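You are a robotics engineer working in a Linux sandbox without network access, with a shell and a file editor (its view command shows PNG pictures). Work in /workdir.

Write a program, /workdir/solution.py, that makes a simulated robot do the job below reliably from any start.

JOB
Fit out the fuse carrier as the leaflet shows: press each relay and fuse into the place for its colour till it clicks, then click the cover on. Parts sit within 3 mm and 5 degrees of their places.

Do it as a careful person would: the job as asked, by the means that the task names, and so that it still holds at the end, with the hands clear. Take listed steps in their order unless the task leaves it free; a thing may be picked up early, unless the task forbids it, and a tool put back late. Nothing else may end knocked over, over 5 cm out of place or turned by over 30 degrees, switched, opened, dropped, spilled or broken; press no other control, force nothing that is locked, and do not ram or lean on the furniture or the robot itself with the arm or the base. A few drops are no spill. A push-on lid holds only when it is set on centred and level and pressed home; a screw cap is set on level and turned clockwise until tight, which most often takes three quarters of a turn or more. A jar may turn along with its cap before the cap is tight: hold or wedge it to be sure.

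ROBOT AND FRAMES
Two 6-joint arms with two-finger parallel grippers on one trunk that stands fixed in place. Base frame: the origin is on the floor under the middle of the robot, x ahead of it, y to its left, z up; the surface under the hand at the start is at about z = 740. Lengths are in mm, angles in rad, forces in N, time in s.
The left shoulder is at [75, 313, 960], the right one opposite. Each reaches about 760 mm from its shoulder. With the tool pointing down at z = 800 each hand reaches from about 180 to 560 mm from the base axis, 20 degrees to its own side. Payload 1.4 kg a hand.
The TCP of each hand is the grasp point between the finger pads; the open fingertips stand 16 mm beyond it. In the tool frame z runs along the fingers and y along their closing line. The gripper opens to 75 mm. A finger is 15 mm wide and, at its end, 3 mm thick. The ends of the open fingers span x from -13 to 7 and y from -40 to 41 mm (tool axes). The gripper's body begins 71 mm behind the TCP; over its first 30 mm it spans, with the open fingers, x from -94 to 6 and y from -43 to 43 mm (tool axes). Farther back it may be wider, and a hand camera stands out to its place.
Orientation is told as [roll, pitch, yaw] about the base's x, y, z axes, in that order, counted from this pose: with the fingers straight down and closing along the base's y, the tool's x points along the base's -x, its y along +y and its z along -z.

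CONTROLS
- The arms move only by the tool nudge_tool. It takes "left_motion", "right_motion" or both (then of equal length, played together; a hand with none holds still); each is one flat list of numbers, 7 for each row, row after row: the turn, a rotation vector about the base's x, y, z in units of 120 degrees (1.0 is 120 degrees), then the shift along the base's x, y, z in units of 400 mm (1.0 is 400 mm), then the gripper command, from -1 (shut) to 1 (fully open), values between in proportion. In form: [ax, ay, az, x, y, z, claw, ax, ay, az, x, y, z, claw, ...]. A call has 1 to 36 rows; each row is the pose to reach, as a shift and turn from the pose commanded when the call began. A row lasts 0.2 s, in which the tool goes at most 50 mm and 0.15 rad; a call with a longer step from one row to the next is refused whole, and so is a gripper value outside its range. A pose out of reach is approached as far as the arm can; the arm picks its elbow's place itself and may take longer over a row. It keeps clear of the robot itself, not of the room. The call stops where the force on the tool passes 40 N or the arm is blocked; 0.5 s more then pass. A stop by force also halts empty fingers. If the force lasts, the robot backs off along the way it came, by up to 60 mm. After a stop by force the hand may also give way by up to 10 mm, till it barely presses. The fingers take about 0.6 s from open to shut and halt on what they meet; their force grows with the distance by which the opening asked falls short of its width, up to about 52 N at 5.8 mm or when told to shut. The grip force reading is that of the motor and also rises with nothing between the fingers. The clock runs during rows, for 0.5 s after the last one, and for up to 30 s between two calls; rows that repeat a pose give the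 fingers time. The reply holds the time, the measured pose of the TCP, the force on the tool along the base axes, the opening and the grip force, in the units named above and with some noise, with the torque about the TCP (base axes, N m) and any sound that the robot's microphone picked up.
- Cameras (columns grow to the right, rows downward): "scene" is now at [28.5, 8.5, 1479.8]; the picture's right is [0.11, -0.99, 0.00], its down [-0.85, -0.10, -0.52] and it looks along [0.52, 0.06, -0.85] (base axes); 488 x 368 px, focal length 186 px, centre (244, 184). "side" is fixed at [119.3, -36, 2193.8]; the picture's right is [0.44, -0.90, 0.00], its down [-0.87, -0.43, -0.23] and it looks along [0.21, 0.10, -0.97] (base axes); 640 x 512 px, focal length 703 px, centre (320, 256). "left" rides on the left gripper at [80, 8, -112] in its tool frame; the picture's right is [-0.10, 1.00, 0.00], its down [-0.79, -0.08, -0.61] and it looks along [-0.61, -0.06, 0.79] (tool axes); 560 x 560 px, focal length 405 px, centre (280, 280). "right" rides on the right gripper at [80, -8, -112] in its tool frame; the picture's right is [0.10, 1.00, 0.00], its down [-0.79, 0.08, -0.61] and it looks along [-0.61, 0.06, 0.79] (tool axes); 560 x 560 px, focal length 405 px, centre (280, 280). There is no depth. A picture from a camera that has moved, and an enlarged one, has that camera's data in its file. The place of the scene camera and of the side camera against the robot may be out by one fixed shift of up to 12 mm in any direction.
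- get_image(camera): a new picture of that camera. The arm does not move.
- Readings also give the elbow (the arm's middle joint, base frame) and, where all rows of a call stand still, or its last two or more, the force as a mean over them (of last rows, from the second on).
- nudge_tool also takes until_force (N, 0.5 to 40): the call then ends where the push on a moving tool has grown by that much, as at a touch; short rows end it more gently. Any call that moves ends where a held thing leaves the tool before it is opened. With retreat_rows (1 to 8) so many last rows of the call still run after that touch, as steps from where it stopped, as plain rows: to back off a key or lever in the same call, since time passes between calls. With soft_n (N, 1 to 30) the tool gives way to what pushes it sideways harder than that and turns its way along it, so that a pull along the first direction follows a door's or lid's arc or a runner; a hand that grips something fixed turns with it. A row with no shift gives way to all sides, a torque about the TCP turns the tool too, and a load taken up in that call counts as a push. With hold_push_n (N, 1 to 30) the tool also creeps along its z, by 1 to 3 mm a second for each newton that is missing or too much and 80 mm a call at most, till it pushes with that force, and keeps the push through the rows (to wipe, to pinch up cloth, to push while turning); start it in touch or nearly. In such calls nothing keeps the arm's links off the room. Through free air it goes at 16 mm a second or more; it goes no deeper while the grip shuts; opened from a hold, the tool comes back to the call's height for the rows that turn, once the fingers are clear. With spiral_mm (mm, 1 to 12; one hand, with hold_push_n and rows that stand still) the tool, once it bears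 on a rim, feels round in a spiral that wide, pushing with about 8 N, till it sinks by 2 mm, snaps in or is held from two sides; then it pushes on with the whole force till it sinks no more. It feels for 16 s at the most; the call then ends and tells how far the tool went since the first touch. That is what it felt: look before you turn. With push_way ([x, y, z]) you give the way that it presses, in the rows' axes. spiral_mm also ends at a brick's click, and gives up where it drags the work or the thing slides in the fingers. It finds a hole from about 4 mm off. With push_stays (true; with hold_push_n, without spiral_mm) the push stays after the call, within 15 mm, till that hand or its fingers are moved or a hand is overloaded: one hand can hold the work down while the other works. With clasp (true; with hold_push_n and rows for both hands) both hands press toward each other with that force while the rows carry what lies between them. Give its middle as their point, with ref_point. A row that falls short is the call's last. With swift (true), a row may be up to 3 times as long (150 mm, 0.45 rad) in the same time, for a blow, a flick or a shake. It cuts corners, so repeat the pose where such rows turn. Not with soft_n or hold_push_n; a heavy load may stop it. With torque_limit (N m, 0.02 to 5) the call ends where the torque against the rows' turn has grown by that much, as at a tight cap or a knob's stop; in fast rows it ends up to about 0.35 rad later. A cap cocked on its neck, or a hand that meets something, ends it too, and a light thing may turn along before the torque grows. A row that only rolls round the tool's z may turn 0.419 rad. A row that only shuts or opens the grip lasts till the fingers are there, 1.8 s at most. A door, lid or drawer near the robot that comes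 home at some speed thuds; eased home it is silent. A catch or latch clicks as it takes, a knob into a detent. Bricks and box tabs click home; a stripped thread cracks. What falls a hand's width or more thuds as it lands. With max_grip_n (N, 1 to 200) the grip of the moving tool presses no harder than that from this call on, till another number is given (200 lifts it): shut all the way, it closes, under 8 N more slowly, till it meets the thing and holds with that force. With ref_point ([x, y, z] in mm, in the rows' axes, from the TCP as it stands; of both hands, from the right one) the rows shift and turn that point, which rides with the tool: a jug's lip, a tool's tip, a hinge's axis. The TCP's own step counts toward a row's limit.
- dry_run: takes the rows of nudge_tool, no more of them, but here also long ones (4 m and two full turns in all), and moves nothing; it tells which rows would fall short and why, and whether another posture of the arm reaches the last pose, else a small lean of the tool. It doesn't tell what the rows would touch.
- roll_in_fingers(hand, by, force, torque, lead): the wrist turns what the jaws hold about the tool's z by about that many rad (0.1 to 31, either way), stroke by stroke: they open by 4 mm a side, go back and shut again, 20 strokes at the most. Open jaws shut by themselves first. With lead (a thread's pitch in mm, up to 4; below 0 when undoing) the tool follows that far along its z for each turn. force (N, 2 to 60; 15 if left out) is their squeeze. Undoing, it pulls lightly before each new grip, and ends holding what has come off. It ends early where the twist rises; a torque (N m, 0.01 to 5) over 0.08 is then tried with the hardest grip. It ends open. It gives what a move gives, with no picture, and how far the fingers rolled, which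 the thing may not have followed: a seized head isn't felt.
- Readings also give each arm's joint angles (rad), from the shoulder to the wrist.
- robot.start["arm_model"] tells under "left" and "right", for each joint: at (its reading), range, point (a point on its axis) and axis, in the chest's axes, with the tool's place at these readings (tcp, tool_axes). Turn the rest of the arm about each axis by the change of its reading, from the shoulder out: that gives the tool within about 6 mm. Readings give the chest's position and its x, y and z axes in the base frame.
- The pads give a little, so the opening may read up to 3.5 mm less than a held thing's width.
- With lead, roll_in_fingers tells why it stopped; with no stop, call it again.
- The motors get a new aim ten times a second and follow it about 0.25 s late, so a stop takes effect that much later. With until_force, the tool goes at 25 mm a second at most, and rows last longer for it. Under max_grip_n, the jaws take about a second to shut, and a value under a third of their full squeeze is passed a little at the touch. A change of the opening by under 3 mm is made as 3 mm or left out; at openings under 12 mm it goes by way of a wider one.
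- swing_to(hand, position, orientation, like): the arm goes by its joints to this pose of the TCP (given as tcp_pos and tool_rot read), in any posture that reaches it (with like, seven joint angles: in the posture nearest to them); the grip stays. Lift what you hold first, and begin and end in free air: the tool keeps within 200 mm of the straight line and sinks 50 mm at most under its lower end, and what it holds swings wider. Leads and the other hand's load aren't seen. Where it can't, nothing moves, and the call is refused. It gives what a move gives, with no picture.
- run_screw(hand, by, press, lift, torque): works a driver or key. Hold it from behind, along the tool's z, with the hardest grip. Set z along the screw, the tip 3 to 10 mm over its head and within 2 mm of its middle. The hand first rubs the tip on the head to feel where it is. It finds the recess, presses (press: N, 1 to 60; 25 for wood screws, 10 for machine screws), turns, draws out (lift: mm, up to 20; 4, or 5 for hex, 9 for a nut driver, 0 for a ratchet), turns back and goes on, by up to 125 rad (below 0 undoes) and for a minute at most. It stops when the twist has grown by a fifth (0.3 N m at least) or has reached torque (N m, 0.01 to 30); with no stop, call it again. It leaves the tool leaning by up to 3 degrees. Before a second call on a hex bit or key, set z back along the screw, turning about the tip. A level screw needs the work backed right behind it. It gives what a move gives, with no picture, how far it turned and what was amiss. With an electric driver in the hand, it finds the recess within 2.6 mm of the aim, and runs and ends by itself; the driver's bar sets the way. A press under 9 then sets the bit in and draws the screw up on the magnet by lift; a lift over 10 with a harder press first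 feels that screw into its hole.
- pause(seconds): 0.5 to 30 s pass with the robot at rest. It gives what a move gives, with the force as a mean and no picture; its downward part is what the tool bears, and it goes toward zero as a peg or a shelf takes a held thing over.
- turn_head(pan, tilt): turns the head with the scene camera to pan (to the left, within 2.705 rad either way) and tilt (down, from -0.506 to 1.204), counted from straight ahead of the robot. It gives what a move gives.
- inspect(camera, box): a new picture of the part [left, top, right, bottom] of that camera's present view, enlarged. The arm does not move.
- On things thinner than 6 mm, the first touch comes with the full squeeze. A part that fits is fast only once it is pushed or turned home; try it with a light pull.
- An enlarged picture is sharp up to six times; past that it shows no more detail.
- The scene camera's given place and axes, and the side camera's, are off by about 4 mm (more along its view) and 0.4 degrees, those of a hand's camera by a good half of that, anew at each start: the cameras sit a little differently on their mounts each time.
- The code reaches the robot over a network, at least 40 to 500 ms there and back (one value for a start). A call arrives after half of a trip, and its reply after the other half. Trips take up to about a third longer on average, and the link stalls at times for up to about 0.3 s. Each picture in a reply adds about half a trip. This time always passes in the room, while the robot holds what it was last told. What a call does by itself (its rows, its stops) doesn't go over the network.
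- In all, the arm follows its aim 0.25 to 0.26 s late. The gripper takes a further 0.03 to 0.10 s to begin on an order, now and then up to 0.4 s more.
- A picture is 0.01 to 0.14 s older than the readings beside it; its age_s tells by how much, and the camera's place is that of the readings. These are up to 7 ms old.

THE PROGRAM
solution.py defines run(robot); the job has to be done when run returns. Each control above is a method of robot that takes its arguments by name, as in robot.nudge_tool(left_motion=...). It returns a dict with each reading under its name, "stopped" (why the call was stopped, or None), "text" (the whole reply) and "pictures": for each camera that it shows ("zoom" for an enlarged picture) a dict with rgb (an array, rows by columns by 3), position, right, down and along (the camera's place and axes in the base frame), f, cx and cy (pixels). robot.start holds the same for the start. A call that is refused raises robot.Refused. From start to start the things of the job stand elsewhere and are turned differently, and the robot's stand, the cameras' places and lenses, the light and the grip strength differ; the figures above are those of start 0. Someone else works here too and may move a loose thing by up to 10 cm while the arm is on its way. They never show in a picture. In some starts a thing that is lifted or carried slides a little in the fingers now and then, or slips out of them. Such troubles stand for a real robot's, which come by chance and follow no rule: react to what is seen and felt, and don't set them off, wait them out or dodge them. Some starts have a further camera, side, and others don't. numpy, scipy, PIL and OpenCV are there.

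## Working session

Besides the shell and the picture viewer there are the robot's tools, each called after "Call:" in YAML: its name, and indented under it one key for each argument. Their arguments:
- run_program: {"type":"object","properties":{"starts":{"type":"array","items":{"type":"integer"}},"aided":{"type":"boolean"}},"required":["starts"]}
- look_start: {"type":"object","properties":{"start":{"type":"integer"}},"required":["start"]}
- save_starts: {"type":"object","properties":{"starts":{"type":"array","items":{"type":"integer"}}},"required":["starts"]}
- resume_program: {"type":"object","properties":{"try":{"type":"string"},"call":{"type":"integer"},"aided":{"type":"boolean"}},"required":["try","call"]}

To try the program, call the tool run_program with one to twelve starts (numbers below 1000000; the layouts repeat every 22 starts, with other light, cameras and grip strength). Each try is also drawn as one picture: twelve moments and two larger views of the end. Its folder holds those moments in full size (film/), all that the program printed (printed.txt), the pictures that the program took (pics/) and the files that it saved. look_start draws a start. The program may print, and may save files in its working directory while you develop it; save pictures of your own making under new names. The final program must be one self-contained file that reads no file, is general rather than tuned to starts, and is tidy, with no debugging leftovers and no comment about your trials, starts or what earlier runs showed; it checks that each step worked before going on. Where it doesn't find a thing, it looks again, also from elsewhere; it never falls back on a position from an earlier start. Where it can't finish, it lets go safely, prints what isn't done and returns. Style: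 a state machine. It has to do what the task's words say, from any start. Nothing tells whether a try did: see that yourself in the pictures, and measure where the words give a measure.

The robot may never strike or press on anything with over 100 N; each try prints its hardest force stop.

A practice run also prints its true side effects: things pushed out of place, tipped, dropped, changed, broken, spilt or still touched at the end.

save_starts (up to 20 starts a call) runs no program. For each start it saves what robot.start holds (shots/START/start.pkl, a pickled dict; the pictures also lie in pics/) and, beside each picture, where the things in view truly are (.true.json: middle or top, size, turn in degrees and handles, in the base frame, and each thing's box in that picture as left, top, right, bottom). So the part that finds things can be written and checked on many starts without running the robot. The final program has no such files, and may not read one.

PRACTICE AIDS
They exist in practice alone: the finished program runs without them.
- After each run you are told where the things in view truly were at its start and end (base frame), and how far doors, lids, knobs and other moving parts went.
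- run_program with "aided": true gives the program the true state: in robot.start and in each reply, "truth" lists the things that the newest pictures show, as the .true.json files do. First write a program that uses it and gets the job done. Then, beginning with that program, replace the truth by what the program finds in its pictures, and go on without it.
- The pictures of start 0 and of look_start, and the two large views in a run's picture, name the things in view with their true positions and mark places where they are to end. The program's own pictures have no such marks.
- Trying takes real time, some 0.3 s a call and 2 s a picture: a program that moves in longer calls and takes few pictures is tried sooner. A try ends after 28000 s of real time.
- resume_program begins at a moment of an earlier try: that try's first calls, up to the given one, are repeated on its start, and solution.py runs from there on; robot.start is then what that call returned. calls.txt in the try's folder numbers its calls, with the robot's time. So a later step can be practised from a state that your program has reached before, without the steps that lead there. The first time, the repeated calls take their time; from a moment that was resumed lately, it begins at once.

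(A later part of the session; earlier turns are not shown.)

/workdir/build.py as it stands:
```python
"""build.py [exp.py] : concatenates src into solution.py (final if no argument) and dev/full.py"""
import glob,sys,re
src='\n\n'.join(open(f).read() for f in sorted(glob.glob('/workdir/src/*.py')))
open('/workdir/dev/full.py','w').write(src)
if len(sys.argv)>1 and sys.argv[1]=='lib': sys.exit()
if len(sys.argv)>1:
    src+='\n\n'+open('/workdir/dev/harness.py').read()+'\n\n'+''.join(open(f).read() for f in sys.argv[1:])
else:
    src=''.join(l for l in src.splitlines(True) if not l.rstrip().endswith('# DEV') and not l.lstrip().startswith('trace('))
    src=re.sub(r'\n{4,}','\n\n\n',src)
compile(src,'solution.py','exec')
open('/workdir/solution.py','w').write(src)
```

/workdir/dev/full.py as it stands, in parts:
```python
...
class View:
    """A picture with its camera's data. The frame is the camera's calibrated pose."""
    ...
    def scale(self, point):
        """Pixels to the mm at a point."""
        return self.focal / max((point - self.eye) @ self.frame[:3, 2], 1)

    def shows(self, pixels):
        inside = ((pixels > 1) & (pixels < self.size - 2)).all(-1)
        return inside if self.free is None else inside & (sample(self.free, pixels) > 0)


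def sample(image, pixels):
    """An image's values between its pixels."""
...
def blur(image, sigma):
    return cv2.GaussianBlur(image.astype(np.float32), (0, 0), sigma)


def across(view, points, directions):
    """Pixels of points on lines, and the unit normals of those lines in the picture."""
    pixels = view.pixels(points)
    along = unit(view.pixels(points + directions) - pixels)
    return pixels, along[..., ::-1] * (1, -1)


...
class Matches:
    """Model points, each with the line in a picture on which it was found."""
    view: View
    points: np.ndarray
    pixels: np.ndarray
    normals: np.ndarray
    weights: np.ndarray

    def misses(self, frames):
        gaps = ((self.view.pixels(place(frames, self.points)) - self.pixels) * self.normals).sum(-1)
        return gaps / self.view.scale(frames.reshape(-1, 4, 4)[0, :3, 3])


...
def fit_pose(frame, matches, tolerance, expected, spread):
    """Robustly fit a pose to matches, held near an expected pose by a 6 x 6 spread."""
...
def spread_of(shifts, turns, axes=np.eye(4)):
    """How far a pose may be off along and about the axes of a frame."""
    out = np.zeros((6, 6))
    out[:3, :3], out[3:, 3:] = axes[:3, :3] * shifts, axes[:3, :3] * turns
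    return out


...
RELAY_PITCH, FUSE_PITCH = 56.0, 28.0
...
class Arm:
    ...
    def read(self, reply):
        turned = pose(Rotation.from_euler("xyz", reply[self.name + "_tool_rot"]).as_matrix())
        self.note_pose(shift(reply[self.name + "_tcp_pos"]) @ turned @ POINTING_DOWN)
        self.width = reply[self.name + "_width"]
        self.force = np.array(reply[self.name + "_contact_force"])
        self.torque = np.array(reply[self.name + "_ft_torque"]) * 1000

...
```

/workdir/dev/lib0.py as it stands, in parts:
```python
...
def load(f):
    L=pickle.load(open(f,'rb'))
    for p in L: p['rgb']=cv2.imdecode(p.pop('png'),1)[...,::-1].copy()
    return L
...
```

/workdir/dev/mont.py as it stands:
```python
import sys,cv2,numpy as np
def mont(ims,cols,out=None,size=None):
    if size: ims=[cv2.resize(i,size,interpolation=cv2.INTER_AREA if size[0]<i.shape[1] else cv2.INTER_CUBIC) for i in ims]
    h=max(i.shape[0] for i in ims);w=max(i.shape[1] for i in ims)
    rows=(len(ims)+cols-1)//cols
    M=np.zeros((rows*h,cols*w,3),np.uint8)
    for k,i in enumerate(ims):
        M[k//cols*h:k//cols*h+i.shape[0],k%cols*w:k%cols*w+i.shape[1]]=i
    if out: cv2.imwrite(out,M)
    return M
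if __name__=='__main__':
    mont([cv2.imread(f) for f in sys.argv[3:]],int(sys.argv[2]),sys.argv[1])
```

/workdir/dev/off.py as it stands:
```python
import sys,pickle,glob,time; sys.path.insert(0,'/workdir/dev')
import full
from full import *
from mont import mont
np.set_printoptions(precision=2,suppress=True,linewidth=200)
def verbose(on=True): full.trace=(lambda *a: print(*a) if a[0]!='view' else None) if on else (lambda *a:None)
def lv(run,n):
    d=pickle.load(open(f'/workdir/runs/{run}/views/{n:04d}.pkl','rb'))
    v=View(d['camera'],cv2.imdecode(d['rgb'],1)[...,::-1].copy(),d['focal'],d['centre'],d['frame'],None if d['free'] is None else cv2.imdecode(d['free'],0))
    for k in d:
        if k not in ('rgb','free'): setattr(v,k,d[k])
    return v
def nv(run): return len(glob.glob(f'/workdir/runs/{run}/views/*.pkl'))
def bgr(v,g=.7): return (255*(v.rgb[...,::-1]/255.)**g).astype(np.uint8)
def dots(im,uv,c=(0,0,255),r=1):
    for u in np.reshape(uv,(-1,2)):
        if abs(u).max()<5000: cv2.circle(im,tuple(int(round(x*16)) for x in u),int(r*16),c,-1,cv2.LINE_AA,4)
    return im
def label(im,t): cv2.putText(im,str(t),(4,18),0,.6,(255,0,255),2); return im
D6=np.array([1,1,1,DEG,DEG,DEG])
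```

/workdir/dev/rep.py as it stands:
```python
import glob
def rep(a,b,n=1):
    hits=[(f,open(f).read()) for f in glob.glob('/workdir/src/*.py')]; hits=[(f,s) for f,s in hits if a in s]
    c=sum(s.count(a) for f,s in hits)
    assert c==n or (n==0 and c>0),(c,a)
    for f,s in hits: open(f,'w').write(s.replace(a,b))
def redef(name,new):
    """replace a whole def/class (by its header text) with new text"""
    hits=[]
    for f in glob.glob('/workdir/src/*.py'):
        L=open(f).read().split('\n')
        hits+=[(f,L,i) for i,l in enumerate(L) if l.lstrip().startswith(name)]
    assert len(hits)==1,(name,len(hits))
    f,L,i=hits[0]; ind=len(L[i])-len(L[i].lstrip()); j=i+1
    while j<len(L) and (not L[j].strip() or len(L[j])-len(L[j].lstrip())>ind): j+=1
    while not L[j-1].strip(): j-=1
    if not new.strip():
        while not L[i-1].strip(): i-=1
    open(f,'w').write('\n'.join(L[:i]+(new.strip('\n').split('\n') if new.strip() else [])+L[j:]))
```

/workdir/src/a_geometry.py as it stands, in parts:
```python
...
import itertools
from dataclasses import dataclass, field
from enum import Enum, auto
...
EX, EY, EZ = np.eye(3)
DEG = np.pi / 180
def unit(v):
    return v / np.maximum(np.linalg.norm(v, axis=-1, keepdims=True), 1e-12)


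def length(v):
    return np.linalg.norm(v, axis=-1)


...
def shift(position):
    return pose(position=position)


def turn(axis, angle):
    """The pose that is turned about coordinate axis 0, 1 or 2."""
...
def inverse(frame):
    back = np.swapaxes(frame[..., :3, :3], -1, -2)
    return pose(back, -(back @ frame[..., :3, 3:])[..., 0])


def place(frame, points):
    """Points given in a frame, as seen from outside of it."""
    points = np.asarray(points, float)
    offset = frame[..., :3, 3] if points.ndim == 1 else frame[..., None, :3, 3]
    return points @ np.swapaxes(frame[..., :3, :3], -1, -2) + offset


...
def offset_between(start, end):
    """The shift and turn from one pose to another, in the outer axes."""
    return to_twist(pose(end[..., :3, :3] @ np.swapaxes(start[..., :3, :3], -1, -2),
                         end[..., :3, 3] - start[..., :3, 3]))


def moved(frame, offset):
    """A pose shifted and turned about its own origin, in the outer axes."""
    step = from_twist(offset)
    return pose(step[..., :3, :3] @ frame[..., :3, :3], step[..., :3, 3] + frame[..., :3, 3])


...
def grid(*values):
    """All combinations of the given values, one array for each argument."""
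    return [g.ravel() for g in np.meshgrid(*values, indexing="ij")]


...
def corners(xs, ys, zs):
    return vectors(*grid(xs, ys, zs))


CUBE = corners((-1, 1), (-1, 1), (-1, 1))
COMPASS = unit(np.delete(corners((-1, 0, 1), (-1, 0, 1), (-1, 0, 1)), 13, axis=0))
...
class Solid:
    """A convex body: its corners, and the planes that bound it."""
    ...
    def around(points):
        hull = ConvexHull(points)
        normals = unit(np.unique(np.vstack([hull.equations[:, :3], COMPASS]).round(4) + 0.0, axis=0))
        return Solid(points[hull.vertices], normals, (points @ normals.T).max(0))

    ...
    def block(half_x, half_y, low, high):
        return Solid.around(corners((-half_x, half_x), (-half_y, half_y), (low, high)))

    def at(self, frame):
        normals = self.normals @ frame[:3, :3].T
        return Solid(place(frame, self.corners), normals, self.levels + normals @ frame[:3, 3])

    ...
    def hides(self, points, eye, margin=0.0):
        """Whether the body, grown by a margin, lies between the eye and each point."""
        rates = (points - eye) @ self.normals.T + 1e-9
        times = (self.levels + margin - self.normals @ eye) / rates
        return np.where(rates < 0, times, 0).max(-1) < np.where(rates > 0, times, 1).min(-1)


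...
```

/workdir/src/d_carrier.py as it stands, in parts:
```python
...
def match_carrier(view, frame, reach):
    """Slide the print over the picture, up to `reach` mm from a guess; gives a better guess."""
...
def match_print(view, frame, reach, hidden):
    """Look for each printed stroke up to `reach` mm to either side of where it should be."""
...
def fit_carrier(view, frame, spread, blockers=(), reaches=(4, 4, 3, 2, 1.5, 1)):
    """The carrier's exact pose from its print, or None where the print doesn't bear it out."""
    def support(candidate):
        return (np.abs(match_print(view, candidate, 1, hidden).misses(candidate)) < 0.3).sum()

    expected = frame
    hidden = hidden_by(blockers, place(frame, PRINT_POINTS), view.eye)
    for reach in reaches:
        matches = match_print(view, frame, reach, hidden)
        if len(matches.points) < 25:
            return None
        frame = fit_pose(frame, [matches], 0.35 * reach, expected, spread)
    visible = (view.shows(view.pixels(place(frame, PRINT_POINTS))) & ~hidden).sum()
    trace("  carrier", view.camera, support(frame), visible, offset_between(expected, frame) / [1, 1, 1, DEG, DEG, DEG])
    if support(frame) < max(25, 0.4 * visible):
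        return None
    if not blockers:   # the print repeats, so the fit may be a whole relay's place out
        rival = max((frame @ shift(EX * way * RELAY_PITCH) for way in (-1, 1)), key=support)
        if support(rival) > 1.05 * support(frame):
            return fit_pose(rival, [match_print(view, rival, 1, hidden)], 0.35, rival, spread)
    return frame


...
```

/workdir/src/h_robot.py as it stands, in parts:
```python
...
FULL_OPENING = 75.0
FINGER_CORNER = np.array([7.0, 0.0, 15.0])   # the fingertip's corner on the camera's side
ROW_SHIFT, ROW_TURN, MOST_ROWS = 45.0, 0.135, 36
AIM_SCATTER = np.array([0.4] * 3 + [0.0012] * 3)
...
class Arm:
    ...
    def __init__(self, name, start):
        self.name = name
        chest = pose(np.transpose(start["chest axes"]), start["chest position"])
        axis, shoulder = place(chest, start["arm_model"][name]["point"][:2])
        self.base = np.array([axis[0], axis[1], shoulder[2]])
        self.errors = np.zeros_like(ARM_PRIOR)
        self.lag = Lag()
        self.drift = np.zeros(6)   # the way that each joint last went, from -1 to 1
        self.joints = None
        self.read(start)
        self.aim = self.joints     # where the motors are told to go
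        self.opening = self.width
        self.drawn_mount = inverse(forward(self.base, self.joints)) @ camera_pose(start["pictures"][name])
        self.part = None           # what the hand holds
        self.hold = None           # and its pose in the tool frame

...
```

View /workdir/v/m1.png

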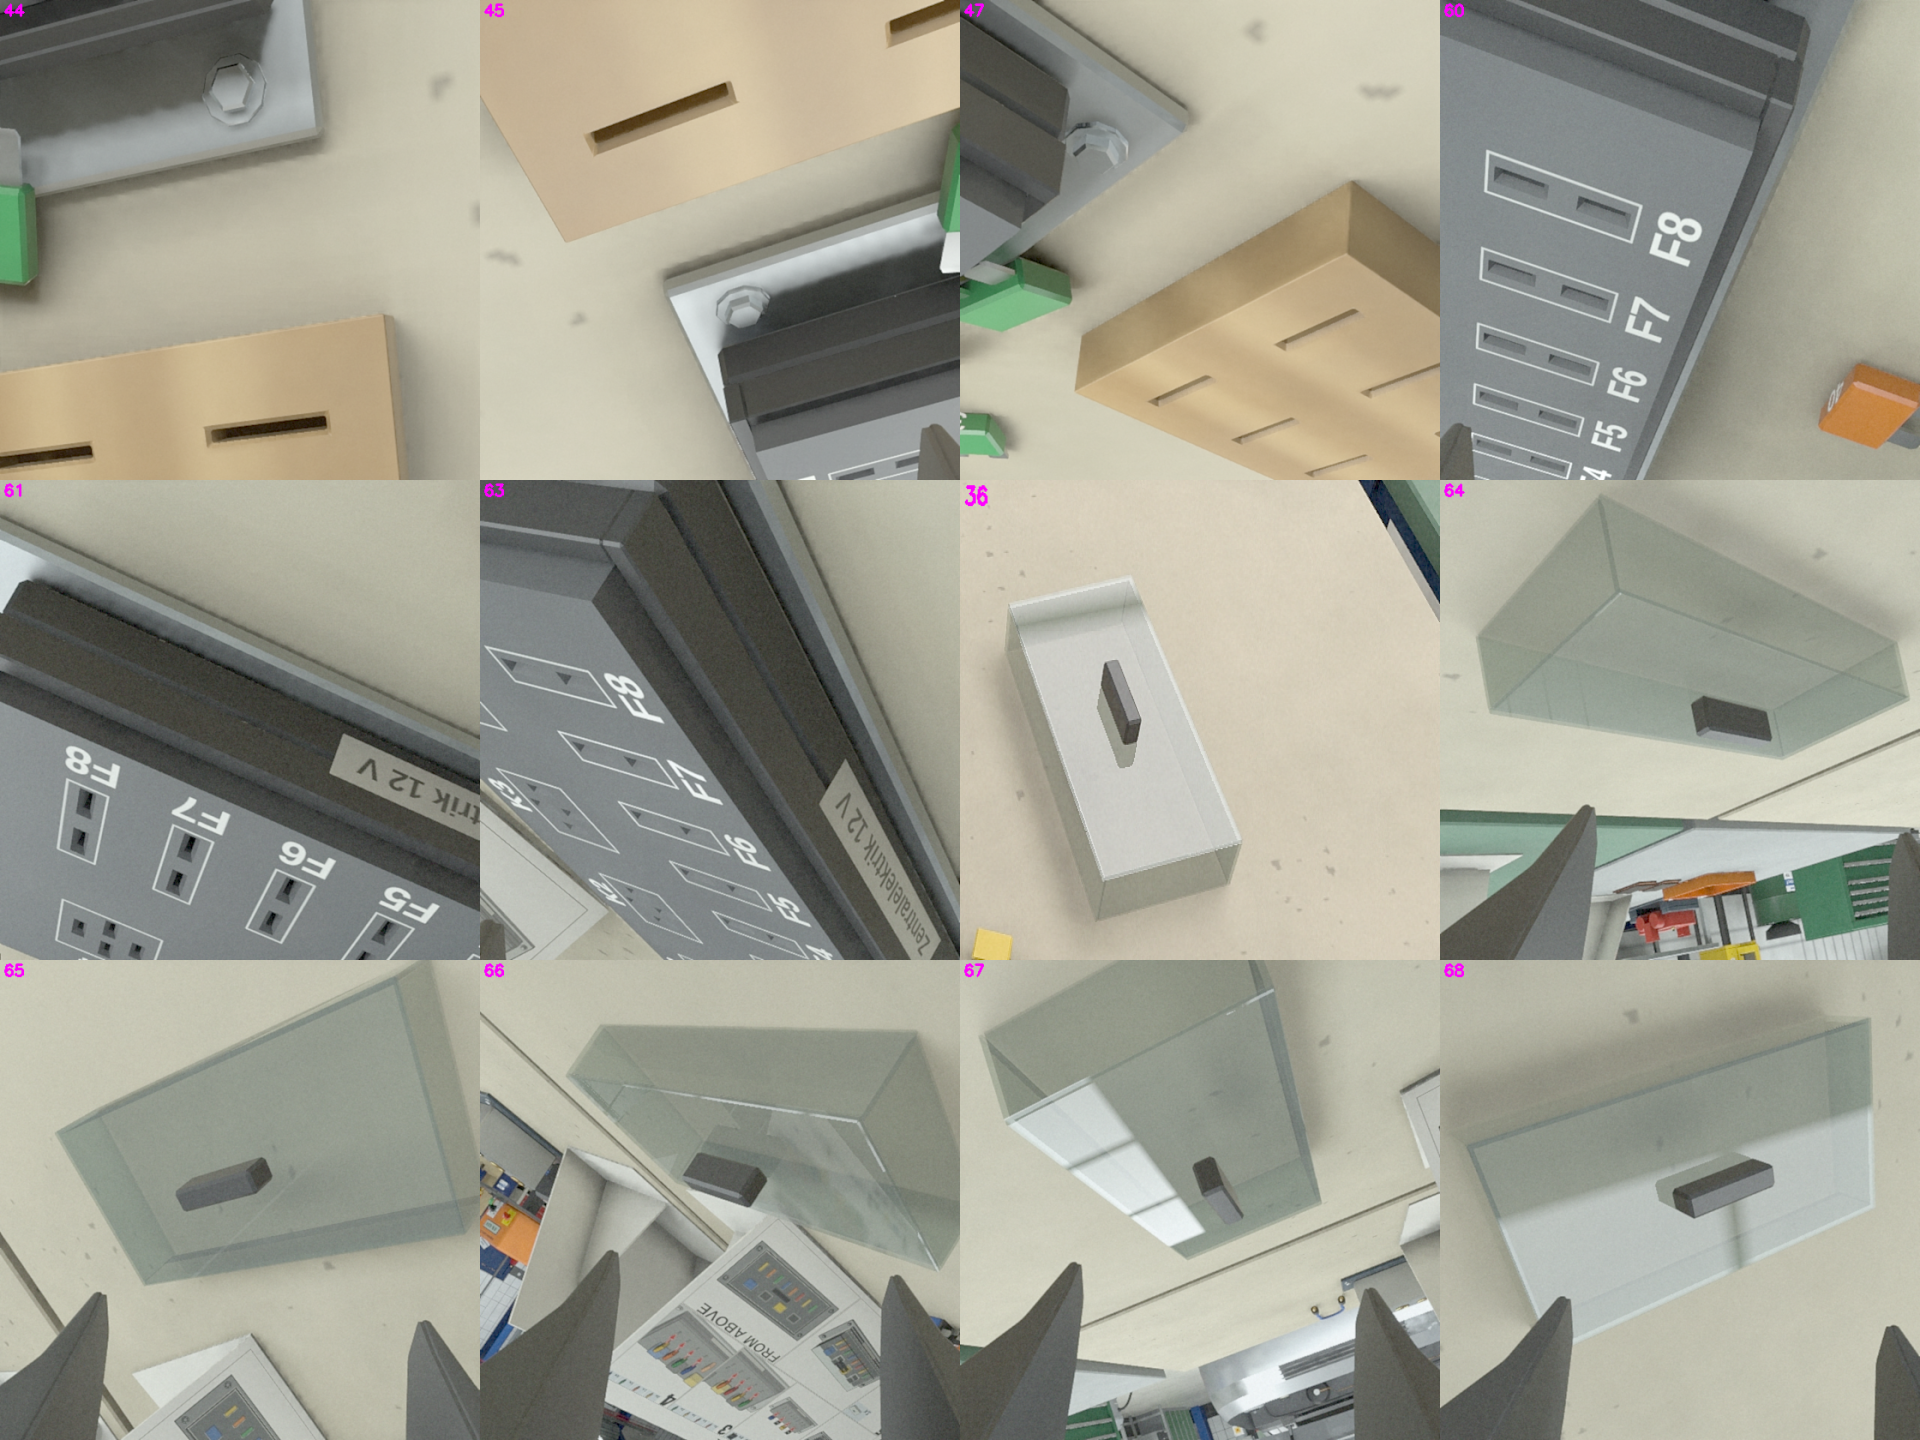

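```bash
cd /workdir
cat > src/e_shapes.py <<'E'
# ------------------------------------------------------ shapes and their edges
# A part's frame lies in the middle of its underside and is upright when the part is seated.

def bevelled(half_x, half_y, low, high, bevel):
    half = np.array([half_x, half_y, (high - low) / 2])
    return Solid.around(np.vstack([CUBE * (half - bevel * (1 - axis)) for axis in np.eye(3)]) + EZ * (low + high) / 2)


def blade(x, y, half_width, reach):
    outline = [corners((-0.5, 0.5), (-half_width, half_width), (0, 1.7 - reach)),
               corners((-0.3, 0.3), (1.3 - half_width, half_width - 1.3), -reach)]
    return Solid.around(np.vstack(outline) + (x, y, 0))


class Shape:
    """A rigid thing made of convex pieces, with points along their edges. The first piece is its body."""

    def __init__(self, name, pieces, spacing=2.0, clear=()):
        self.name, self.pieces, self.body = name, pieces + list(clear), pieces[0]
        self.opaque = pieces
        self.corners = np.vstack([piece.corners for piece in self.pieces])
        self.low, self.high = self.body.corners.min(0), self.body.corners.max(0)
        self.middle = (self.low + self.high) / 2
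        self.radius = length(self.corners - self.middle).max()
        rows = []
        for index, piece in enumerate(self.pieces):
            hull = ConvexHull(piece.corners)
            for face, neighbours in enumerate(hull.neighbors):
                for corner, other in enumerate(neighbours):
                    sides = hull.equations[[face, other], :3]
                    start, end = piece.corners[np.delete(hull.simplices[face], corner)]
                    count = int(length(end - start) / spacing) if length(end - start) > 3 else 0
                    if face < other and sides[0] @ sides[1] < 0.95:
                        rows += [np.r_[start + (end - start) * (i + 0.5) / count, unit(end - start), sides.ravel(), index]
                                 for i in range(count)]
        rows = np.array(rows)
        self.points, self.directions = rows[:, :3], rows[:, 3:6]
        self.sides, self.owners = rows[:, 6:12].reshape(-1, 2, 3), rows[:, 12]

    def solids(self, frame):
        return [piece.at(frame) for piece in self.pieces]

    def edges_seen(self, view, frame):
        """A weight for each edge point: 1 on the outline, less on a crease, 0 where it is hidden."""
        eye = place(inverse(frame), view.eye)
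        facing = (np.einsum("nk,nsk->ns", eye - self.points, self.sides) > 0).sum(1)
        weights = np.array([0, 1, 0.3])[facing]
        for index, piece in enumerate(self.opaque[:2]):
            others = np.flatnonzero((weights > 0) & (self.owners != index))
            weights[others[piece.hides(self.points[others], eye, -0.05)]] = 0
        return weights * view.shows(view.pixels(place(frame, self.points)))


def make_fuse(hx=4.5, hy=14.5, h=22, bevel=1.2, by=8.5, bw=4, bl=12):
    return Shape("fuse", [bevelled(hx, hy, 0, h, bevel)] + [blade(0, y, bw, bl) for y in (-by, by)])


def make_relay(hx=14.5, hy=11.5, h=28, bevel=1.2, fx=15, fy=12, fh=2.5, bw=3.15, bl=11):
    return Shape("relay", [bevelled(hx, hy, fh, h, bevel), Solid.block(fx, fy, 0, fh)]
                 + [blade(x, y, bw, bl) for x, y in ((-9.5, 0), (9.5, 0), (0, -6.5), (0, 6.5))])


def make_cover(hx=27, hy=6, h=47, bevel=1.2, top=67, bx=128.5, by=61.5):
    return Shape("cover", [bevelled(hx, hy, h, top, bevel)], 4.0, [Solid.block(bx, by, 0, h)])


def match_edges(view, layers, shape, frame, reach):
    """Look for each of a shape's edges up to `reach` mm to either side of where it should be."""
    weights = shape.edges_seen(view, frame)
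    seen = weights > 0
    pixels, normals = across(view, place(frame, shape.points[seen]), shape.directions[seen] @ frame[:3, :3].T)
    span = max(reach * view.scale(frame[:3, 3]), 1.5)
    count = int(np.clip(span / 0.5, 3, 16))
    offsets = np.arange(-count - 1, count + 2) * span / count
    spots = pixels[:, None] + offsets[:, None] * normals[:, None]
    stride = normals[:, None] * max(span / count, 0.9)
    contrast = length(sample(layers, spots + stride) - sample(layers, spots - stride))
    before, here, after = contrast[:, :-2], contrast[:, 1:-1], contrast[:, 2:]
    strength = here ** 2 / (here ** 2 + 1) * ((here >= before) & (here > after))
    peak = (strength * here ** 0.2 * np.exp(-0.7 * (offsets[1:-1] / span) ** 2)).argmax(1)
    before, here, after, strength = (a[np.arange(len(peak)), peak] for a in (before, here, after, strength))
    between = np.clip((after - before) / np.maximum(4 * here - 2 * before - 2 * after, 1e-6), -0.5, 0.5)
    found = pixels + normals * (offsets[peak + 1] + between * span / count)[:, None]
    return Matches(view, shape.points[seen], found, normals, weights[seen] * strength, weights[seen])
E
python3 - <<'E'
import sys; sys.path.insert(0,'/workdir/dev')
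from rep import *
rep('''    weights: np.ndarray

    def misses''','''    weights: np.ndarray
    worth: np.ndarray = None   # the weights that perfect edges would have

    def misses''')
rep('''    def shows(self, pixels):''','''    def around(self, point, radius, scale):
        """The part of the picture within a radius of a point, at no more than this many pixels to the mm."""
        factor = min(scale / self.scale(point), 2.0)
        side = 2 * int(radius * self.scale(point) * factor) + 1
        corner = self.pixels(point) * factor - side // 2
        warp = np.column_stack([np.eye(2) * factor, -corner])
        free = np.ones(self.rgb.shape[:2], np.uint8) if self.free is None else self.free
        rgb = cv2.warpAffine(blur(self.rgb, max(0.5 / factor, 0.5)), warp, (side, side), borderMode=cv2.BORDER_REPLICATE)
        return View(self.camera, rgb, self.focal * factor, self.centre * factor - corner, self.frame,
                    cv2.warpAffine(free, warp, (side, side), flags=cv2.INTER_NEAREST))

    def outline(self, solids, margin=0.0):
        """A mask of where the bodies, grown by a margin in mm, lie in the picture."""
        mask = np.zeros(self.rgb.shape[:2], np.uint8)
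        for solid in solids:
            points = solid.corners[(solid.corners - self.eye) @ self.frame[:3, 2] > 5]
            if len(points) > 2:
                points = (points[:, None] + margin * COMPASS).reshape(-1, 3) if margin else points
                hull = cv2.convexHull(np.round(np.clip(self.pixels(points), -2e4, 2e4) * 16).astype(np.int32))
                cv2.fillConvexPoly(mask, hull, 1, cv2.LINE_8, 4)
        return mask

    def without(self, solids, margin=0.0):
        """This view, blind where the bodies lie."""
        free = 1 - self.outline(solids, margin)
        return replace(self, free=free if self.free is None else free & self.free)

    def shows(self, pixels):''')
rep("import dataclass, field","import dataclass, field, replace")
rep('''        rival = max((frame @ shift(EX * way * RELAY_PITCH) for way in (-1, 1)), key=support)
        if support(rival) > 1.05 * support(frame):
            return fit_pose(rival, [match_print(view, rival, 1, hidden)], 0.35, rival, spread)
''','''        rivals = [frame @ shift(EX * way * RELAY_PITCH) for way in (0, -1, 1)]
        frame = max((fit_pose(r, [match_print(view, r, 1.5, hidden)], 0.5, r, spread) for r in rivals), key=support)
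''')
E
python3 build.py lib; cat > dev/dims.py <<'E'
import sys; sys.path.insert(0,'/workdir/dev')
from off import *
r='012_start0'
def layers(v,g=.07): return np.log(v.rgb.astype(np.float32)+25)/g
def fit(vs,sh,T,reaches,spread,g=.07):
    E=T
    for re in reaches:
        ms=[match_edges(v,v.L,sh,T,re) for v in vs]; T=fit_pose(T,ms,.35*re,E,spread)
    return T,sum((m.weights*(abs(m.misses(T))<.3*reaches[-1])).sum() for m in ms)/sum(m.worth.sum() for m in ms)
ims=[]
for make,ns,c,R0,p0,fixed in ((make_fuse,range(37,44),(349,92,744.5),turn(1,np.pi/2),[4.5,14.5,22,1.2,8.5,4,12],[4]),(make_relay,range(55,60),(549,-68,752),turn(0,np.pi/2),[14.5,11.5,28,1.2,15,12,2.5,3.15,11],[]),(make_relay,range(48,55),(381,-81,752),turn(0,np.pi/2),[14.5,11.5,28,1.2,15,12,2.5,3.15,11],[]),(make_cover,[36,64,65,66,67,68],(733,-187,773),np.eye(4),[27,6,47,1.2,67,128.5,61.5],[5])):
    sh=make(); c=np.array(c,float); cov=make is make_cover
    vs=[lv(r,n).around(c,170 if cov else 32,2 if cov else 6) for n in ns]
    for v in vs: v.L=layers(v,.05 if cov else .07)
    mid=(sh.corners.min(0)+sh.corners.max(0))/2
    T,s=max((fit(vs,sh,shift(c+[0,0,2])@turn(2,y*DEG)@R0@shift(-mid),(5,4,3,2,1.5),spread_of(3,[.01,.01,.3])) for y in (range(0,360,20) if not cov else [15])),key=lambda a:a[1])
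    print(sh.name,s,place(T,mid)-c)
    Ts=[T]*len(vs); p=np.array(p0,float)
    for it,re in enumerate(np.array([1.5,1,1,.7,.5,.5,.4,.4])*(2.5 if cov else 1)):
        sh=make(*p)
        Ts=[fit([v],sh,t,(re,),spread_of(.3,.004))[0] for v,t in zip(vs,Ts)]
        def sc(p):
            sh=make(*p); ms=[match_edges(v,v.L,sh,t,re) for v,t in zip(vs,Ts)]
            return sum((m.weights/(1+(m.misses(t)/(.3*re))**2)).sum() for m,t in zip(ms,Ts))/sum(m.worth.sum() for m in ms)
        for k in range(len(p)):
            if k not in fixed: p=max((p+np.eye(len(p))[k]*d*re for d in (0,-.5,-.15,.15,.5)),key=sc)
    print(p,sc(p),np.array([place(t,mid)-c for t in Ts]).mean(0),np.array([place(t,mid)-c for t in Ts]).std(0))
    for v,t in list(zip(vs,Ts))[:2]:
        im=cv2.resize(bgr(v),(480,480)); k=480/len(v.rgb); sh=make(*p)
        ims.append(dots(im,(v.pixels(place(t,sh.points[sh.edges_seen(v,t)>0]))+.5)*k-.5))
mont(ims,4,'/workdir/v/m1.png')
E
time python3 dev/dims.py
```

```text
fuse 0.5586057582035082 [-0.17  3.03  1.26]
[ 4.5  14.38 21.77  1.2   8.5   4.15 11.93] 0.5951695028236059 [-0.06  3.04  0.87] [0.33 0.37 0.2 ]
relay 0.5613260784569706 [ 3.09  2.01 -2.61]
[14.5  11.5  27.77  0.97 15.   11.62  2.73  3.23 11.17] 0.5201317726098966 [ 3.21  2.21 -2.94] [0.27 0.32 0.47]
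relay 0.3878423976086138 [ 1.63  1.49 -1.14]
[14.72 11.76 27.32  1.2  14.55 11.64  2.24  3.45 11.12] 0.559421059031009 [ 1.6   1.5  -1.05] [0.38 0.84 0.38]
cover 0.23571026127272454 [ 3.07  1.25 -1.53]
[ 27.41   5.44  45.12   1.27  65.19 128.5   61.5 ] 0.3944555870168785 [ 3.91  1.42 -2.11] [0.23 0.84 0.66]
real	0m24.080s
user	0m24.993s
sys	0m0.208s
```

View /workdir/v/m1.png

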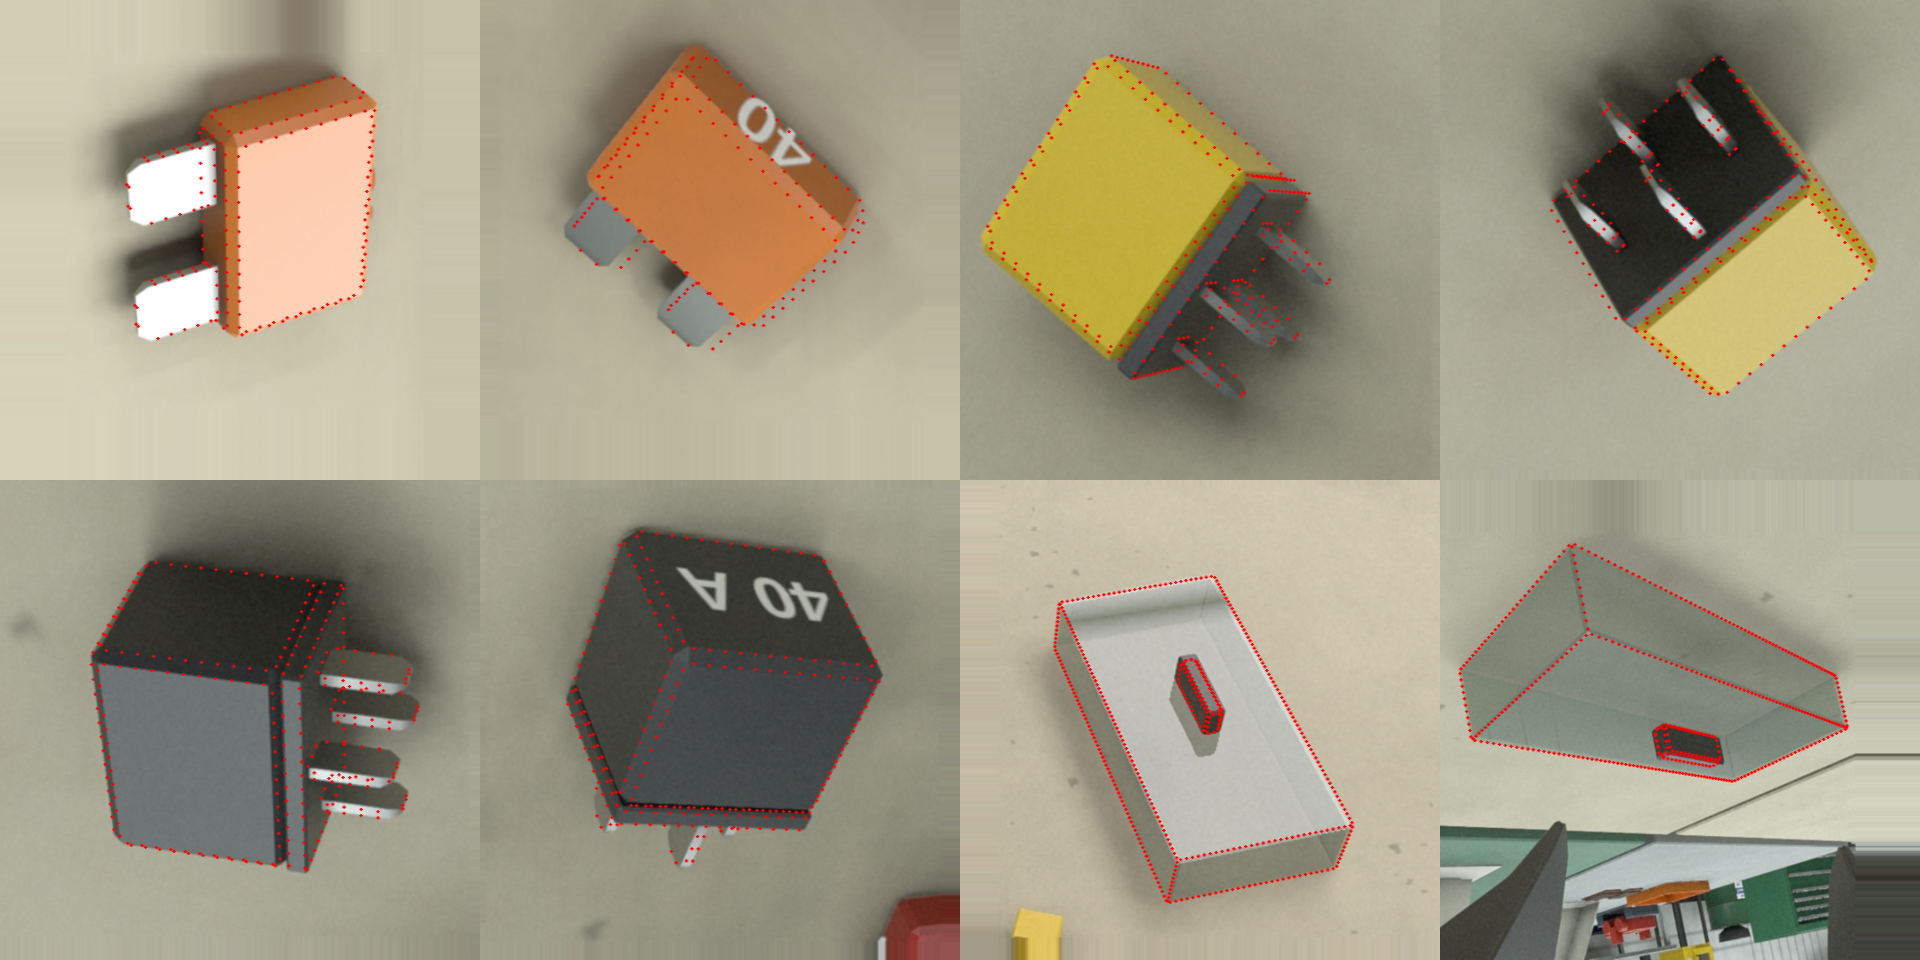

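```bash
cd /workdir && python3 - <<'E'
s=open('dev/dims.py').read()
i=s.index("    for it,re in enumerate"); j=s.index("    for v,t in list(zip")
s=s[:i]+'''    Ts=[fit([v],sh,T,np.array([3,2,1.5,1])*(2 if cov else 1),spread_of(.5,.003))[0] for v in vs]
    p,Ts=gn(make,p,vs,Ts,np.array([1,1,.7,.5,.5,.4,.4])*(3 if cov else 1),fixed)
    print(p,np.array([place(t,mid)-c for t in Ts]).T)
'''+s[j:]
s=s.replace("ims=[]\n",'''def gn(make,p,vs,Ts,reaches,fixed,pr=(1.,.01)):
    T0=list(Ts)
    for re in reaches:
        sh=make(*p); ms=[match_edges(v,v.L,sh,t,re) for v,t in zip(vs,Ts)]
        P=[make(*(p+np.eye(len(p))[k]*.003)).points for k in range(len(p))]
        D=[]
        for m in ms:
            d=np.array([(q[cdist(m.points,q).argmin(1)]-m.points)/.003 for q in P]); d[length(d)>4]=0; D.append(d)
        def res(x):
            dp=x[:len(p)]; out=[dp/np.where(np.isin(np.arange(len(p)),fixed),1e-4,1)]
            for m,t,t0,d,tw in zip(ms,Ts,T0,D,x[len(p):].reshape(-1,6)):
                e=replace(m,points=m.points+np.tensordot(dp,d,1)).misses(moved(t,tw))/(.3*re)
                out+=[np.sqrt(m.weights)*e/np.sqrt(1+e*e)**.8,offset_between(t0,moved(t,tw))/np.repeat(pr,3)]
            return np.concatenate(out)
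        x=least_squares(res,np.zeros(len(p)+6*len(vs)),max_nfev=6,x_scale='jac').x
        p=p+x[:len(p)]; Ts=[moved(t,tw) for t,tw in zip(Ts,x[len(p):].reshape(-1,6))]
    return p,Ts
ims=[]
''').replace("8.5,4,12],[4]","8.5,4.01,12.01],[1]").replace("3.15,11],[]","3.15,11.01],[4]").replace("1.2,15,12,","1.2,15.001,12.01,").replace("[27,6,47,1.2,67,128.5,61.5]","[30,6,45,1.2,67,128.5,61.5]")
s=s[:s.index("mont(ims")]+'''
def make_car(tx,ty,bx,by,cz,lz,lx,ly,pz,px,py,h):
    return Shape('c',[Solid.around(np.vstack([corners((-tx,tx),(-ty,ty),0),corners((-bx,bx),(-by,by),(-cz,-lz))])),Solid.block(lx,ly,-pz,-lz),Solid.block(px,py,-h,-pz)],4.)
S,F,C,A=pickle.load(open(f'/workdir/runs/{r}/cal.pkl','rb')); C[:3,3]=474,145,779
vs=[];Ts=[]
for n in [2]+list(range(5,23))+[60,61,63]:
    v=lv(r,n); T=fit_carrier(v,match_carrier(v,C,10),spread_of(30,.2),[Solid.block(1,1,0,1)])
    if T is not None: v.L=blur(layers(v),.6); vs.append(v);Ts.append(T)
p,Ts=gn(make_car,np.array([123,56.1,126.5,59.5,6,19,128.5,61.5,32,152.5,70.1,36]),vs,Ts,[3,3,2,2,1.5,1,1],[],(.02,.0002)); print(p)
ims=[]
for k in (3,10,-2,-1):
    v,t=vs[k],Ts[k]; sh=make_car(*p); ims.append(dots(bgr(v,.5),v.pixels(place(t,sh.points[sh.edges_seen(v,t)>0]))))
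mont(ims,4,'/workdir/v/m1.png',(480,480))
'''
open('dev/dims.py','w').write(s)
E
time python3 dev/dims.py
```

```text
fuse 0.5586057582035082 [-0.17  3.03  1.26]
[ 4.47 14.5  21.91  1.2   8.47  4.11 11.97] [[ 0.02 -1.35 -0.17  0.18  0.34  1.57 -0.49]
 [ 2.86  3.86  2.71  3.84  3.84  2.91  3.11]
 [ 1.03 -0.27 -0.34  0.89 -0.29 -0.25 -0.39]]
relay 0.5613260784569706 [ 3.09  2.01 -2.61]
[15.   11.98 27.74  1.55 15.   11.74  2.56  3.4  11.26] [[ 3.8   4.12  3.14  4.08  2.77]
 [ 2.59  2.59  2.08  2.35  2.82]
 [-2.47 -3.28 -4.22 -3.32 -4.18]]
relay 0.3878423976086138 [ 1.63  1.49 -1.14]
[14.85 12.01 27.54  1.47 15.   11.79  2.48  3.45 11.22] [[ 1.36  0.92  2.25  1.22  2.53  3.05  1.11]
 [ 2.78  1.56  2.51  2.75  0.92  2.75  1.58]
 [-0.4  -2.6  -2.07 -0.83 -2.01 -0.89 -2.1 ]]
cover 0.23571026127272454 [ 3.07  1.25 -1.53]
[ 29.58   6.81  44.3    1.83  66.56 128.5   61.24] [[ 3.35  2.31  3.05  3.15  3.49  4.51]
 [ 3.88  2.    0.12 -0.49  1.65  2.08]
 [-0.47 -1.08 -3.36 -2.18 -4.61 -5.75]]
[124.69  57.13 126.02  59.13   7.47  20.24 129.49  63.09  32.89 153.26  69.86  36.48]
real	0m44.718s
user	1m0.560s
sys	0m0.406s
```

View /workdir/v/m1.png

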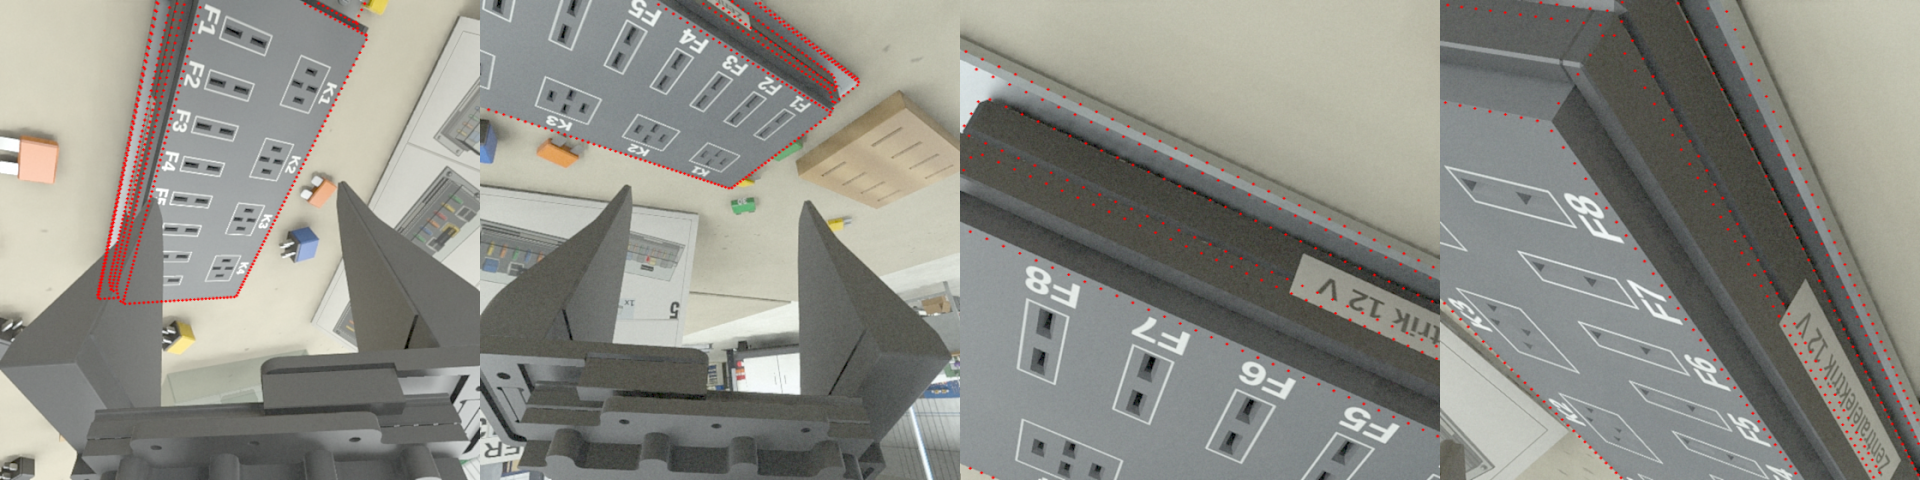

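```bash
cd /workdir && python3 - <<'E'
s=open('src/e_shapes.py').read()
i=s.index('def make_fuse'); j=s.index('def match_edges')
s=s[:i]+'''FUSE = Shape("fuse", [bevelled(4.5, 14.5, 0, 22, 1.2)] + [blade(0, y, 4.05, 12) for y in (-8.5, 8.5)])
RELAY = Shape("relay", [bevelled(15, 12, 2.5, 27.9, 1.5), Solid.block(15, 11.9, 0, 2.5)]
              + [blade(x, y, 3.3, 11.1) for x, y in ((-9.5, 0), (9.5, 0), (0, -6.5), (0, 6.5))])
COVER = Shape("cover", [bevelled(30, 7, 44.5, 66.7, 1.8)], 4.0, clear=[Solid.block(128.5, 61.3, 0, 44.5)])
RACKS = [Shape("fuse rack", [Solid.block(75, 56, 0, 20)], 6.0), Shape("relay rack", [Solid.block(110, 24, 0, 20)], 6.0)]


'''+s[j:]
open('src/e_shapes.py','w').write(s)
E
cat > src/g_hand.py <<'E'
# ---------------------------------------------------------- the hand's bulk

FINGER_CORNER = np.array([7.0, 0.0, 15.0])   # the fingertip's corner on the camera's side
FINGERTIP = np.array([1.5, 0.0, 15.5])       # the middle of the fingers' ends


def slabs(*sections):
    """A body through rectangles across the tool, each given as z, x from, x to, y from, y to."""
    return Solid.around(np.vstack([corners((x0, x1), (y0, y1), z) for z, x0, x1, y0, y1 in sections]))


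def skin(solid, spacing):
    """Points spread over a body's surface."""
    points = [solid.corners]
    for triangle in solid.corners[ConvexHull(solid.corners).simplices]:
        a, b = grid(*[np.linspace(0, 1, int(2 * cdist(triangle, triangle).max() / spacing) + 2)] * 2)
        points.append((np.column_stack([a, b, 1 - a - b]) @ triangle)[a + b < 1.001])
    points = np.vstack(points)
    kept = []
    while len(points):
        kept.append(points[0])
        points = points[length(points - points[0]) > spacing * (0.4 if len(kept) < len(solid.corners) else 0.8)]
    return np.array(kept)


FINGER = [slabs((15.5, -4, 7, 0, 3), (-4, -27, 7, 0, 7)),
          slabs((-4, -27, 7, 0, 7), (-55, -94, 7, 0, 20), (-71, -94, 7, 0, 25))]
PALM = [slabs((-71, -94, 6, -45, 45), (-102, -94, 6, -45, 45)),
        slabs((-102, -78, -10, -34, 34), (-195, -78, -10, -34, 34))]
FINGER_SKIN = np.vstack([skin(FINGER[0], 6), skin(FINGER[1], 17)])
OTHER_FINGER = np.diag([1.0, -1.0, 1.0, 1.0])


class Hand:
    """The gripper with its camera, in the tool frame."""

    def __init__(self, mount):
        camera = Solid.block(12, 12, -24, 2).at(mount)
        stick = Solid.around(np.vstack([CUBE * 5 + place(mount, -12 * EZ), CUBE * 5 + (-15, 0, -115)]))
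        self.fixed = PALM + [camera, stick]
        self.fixed_skin = np.vstack([skin(solid, spacing) for solid, spacing in zip(self.fixed, (30, 40, 18, 20))])

    def solids(self, width, tool):
        return [piece.at(tool @ side @ shift(EY * width / 2)) for side in (np.eye(4), OTHER_FINGER)
                for piece in FINGER] + [solid.at(tool) for solid in self.fixed]

    def skin(self, width):
        finger = FINGER_SKIN + EY * width / 2
        return np.vstack([finger, finger * (1, -1, 1), self.fixed_skin])
E
python3 - <<'E'
import sys; sys.path.insert(0,'/workdir/dev')
from rep import *
s=open('/workdir/src/h_robot.py').read()
s=s.replace("FINGER_CORNER = np.array([7.0, 0.0, 15.0])   # the fingertip's corner on the camera's side\n","")
s=s.replace("        self.part = None  ","        self.hand = Hand(self.drawn_mount)\n        self.part = None  ")
open('/workdir/src/h_robot.py','w').write(s)
E
python3 build.py lib; python3 - <<'E'
import sys; sys.path.insert(0,'/workdir/dev')
from off import *
r='012_start0'
S,F,C,A=pickle.load(open(f'/workdir/runs/{r}/cal.pkl','rb')); C[:3,3]=474,145,779
vs=[]
for n in list(range(5,23)):
    v=lv(r,n); T=fit_carrier(v,match_carrier(v,C,10),spread_of(30,.2))
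    a=v.arms[v.camera]; v=v.without(Hand(a['mount']).solids(75,a['tool'])[:5],2)
    v.frame=C@inverse(T)@v.frame; v.L=np.log(blur(v.rgb,.6)+25)/.07; vs.append(v)
for c in ((349,92,744.5),(594,163,744.5),(332,5,744.5)):
    c=np.array(c); best=[]
    for y in range(0,360,20):
        T=E=shift(c+[2,3,-1])@turn(2,y*DEG)@turn(1,np.pi/2)@shift((0,0,-5))
        for re in (4,3,2,1.5,1):
            ms=[match_edges(v,v.L,FUSE,T,re) for v in vs]; T=fit_pose(T,ms,.35*re,E,spread_of(3,[.01,.01,.3]))
        best.append((sum((m.weights*(abs(m.misses(T))<.4)).sum() for m in ms)/sum(m.worth.sum() for m in ms),T))
    s,T=max(best,key=lambda a:a[0]); print(s,place(T,EZ*5)-c)
print(len(Hand(a['mount']).skin(30)),len(FINGER_SKIN))
L=pickle.load(open('/workdir/runs/006_start0/log.pkl','rb')); print(type(L),len(L)); 
for e in L[:40]: print([ (x if isinstance(x,(str,int,float)) else type(x).__name__) for x in (e if not isinstance(e,dict) else e.keys())],end=' ')
E
grep -n "log" dev/lib0.py
```

```text
0.6967911610878745 [ 2.64  3.93 -1.28]
0.5383809874990886 [ 2.72  3.75 -1.17]
0.5102874755062369 [ 3.09  4.3  -0.6 ]
339 116
<class 'list'> 16
['position', 'right', 'down', 'along', 'f', 'cx', 'cy', 'age_s', 'cam', 'box', 'tag', 'state', 'png'] ['position', 'right', 'down', 'along', 'f', 'cx', 'cy', 'age_s', 'cam', 'box', 'tag', 'state', 'png'] ['position', 'right', 'down', 'along', 'f', 'cx', 'cy', 'age_s', 'cam', 'box', 'tag', 'state', 'png'] ['position', 'right', 'down', 'along', 'f', 'cx', 'cy', 'age_s', 'cam', 'box', 'tag', 'state', 'png'] ['position', 'right', 'down', 'along', 'f', 'cx', 'cy', 'age_s', 'cam', 'box', 'tag', 'state', 'png'] ['position', 'right', 'down', 'along', 'f', 'cx', 'cy', 'age_s', 'cam', 'box', 'tag', 'state', 'png'] ['position', 'right', 'down', 'along', 'f', 'cx',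 'cy', 'age_s', 'cam', 'box', 'tag', 'state', 'png'] ['position', 'right', 'down', 'along', 'f', 'cx', 'cy', 'age_s', 'cam', 'box', 'tag', 'state', 'png'] ['position', 'right', 'down', 'along', 'f', 'cx', 'cy', 'age_s', 'cam', 'box', 'tag', 'state', 'png'] ['position', 'right', 'down', 'along', 'f', 'cx', 'cy', 'age_s', 'cam', 'box', 'tag', 'state', 'png'] ['position', 'right', 'down', 'along', 'f', 'cx', 'cy', 'age_s', 'cam', 'box', 'tag', 'state', 'png'] ['position', 'right', 'down', 'along', 'f', 'cx', 'cy', 'age_s', 'cam', 'box', 'tag', 'state', 'png'] ['position', 'right', 'down', 'along', 'f', 'cx', 'cy', 'age_s', 'cam', 'box', 'tag', 'state', 'png'] ['position', 'right', 'down', 'along', 'f', 'cx', 'cy', 'age_s', 'cam', 'box', 'tag', 'state', 'png'] ['position', 'right', 'down', 'along', 'f', 'cx', 'cy', 'age_s', 'cam', 'box', 'tag', 'state', 'png'] ['position', 'right', 'down', 'along', 'f', 'cx', 'cy', 'age_s', 'cam', 'box', 'tag', 'state', 'png'] 37:        s.r=robot; s.last=robot.start; s.claw={h:robot.start[h+'_width']/37.5-1 for h in BASE}; s.log=[]
67:        q=dict(p); q['png']=cv2.imencode('.png',q.pop('rgb')[...,::-1])[1]; s.log.append(q)
69:    def save(s,name='log.pkl'): pickle.dump(s.log,open(name,'wb'))
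```

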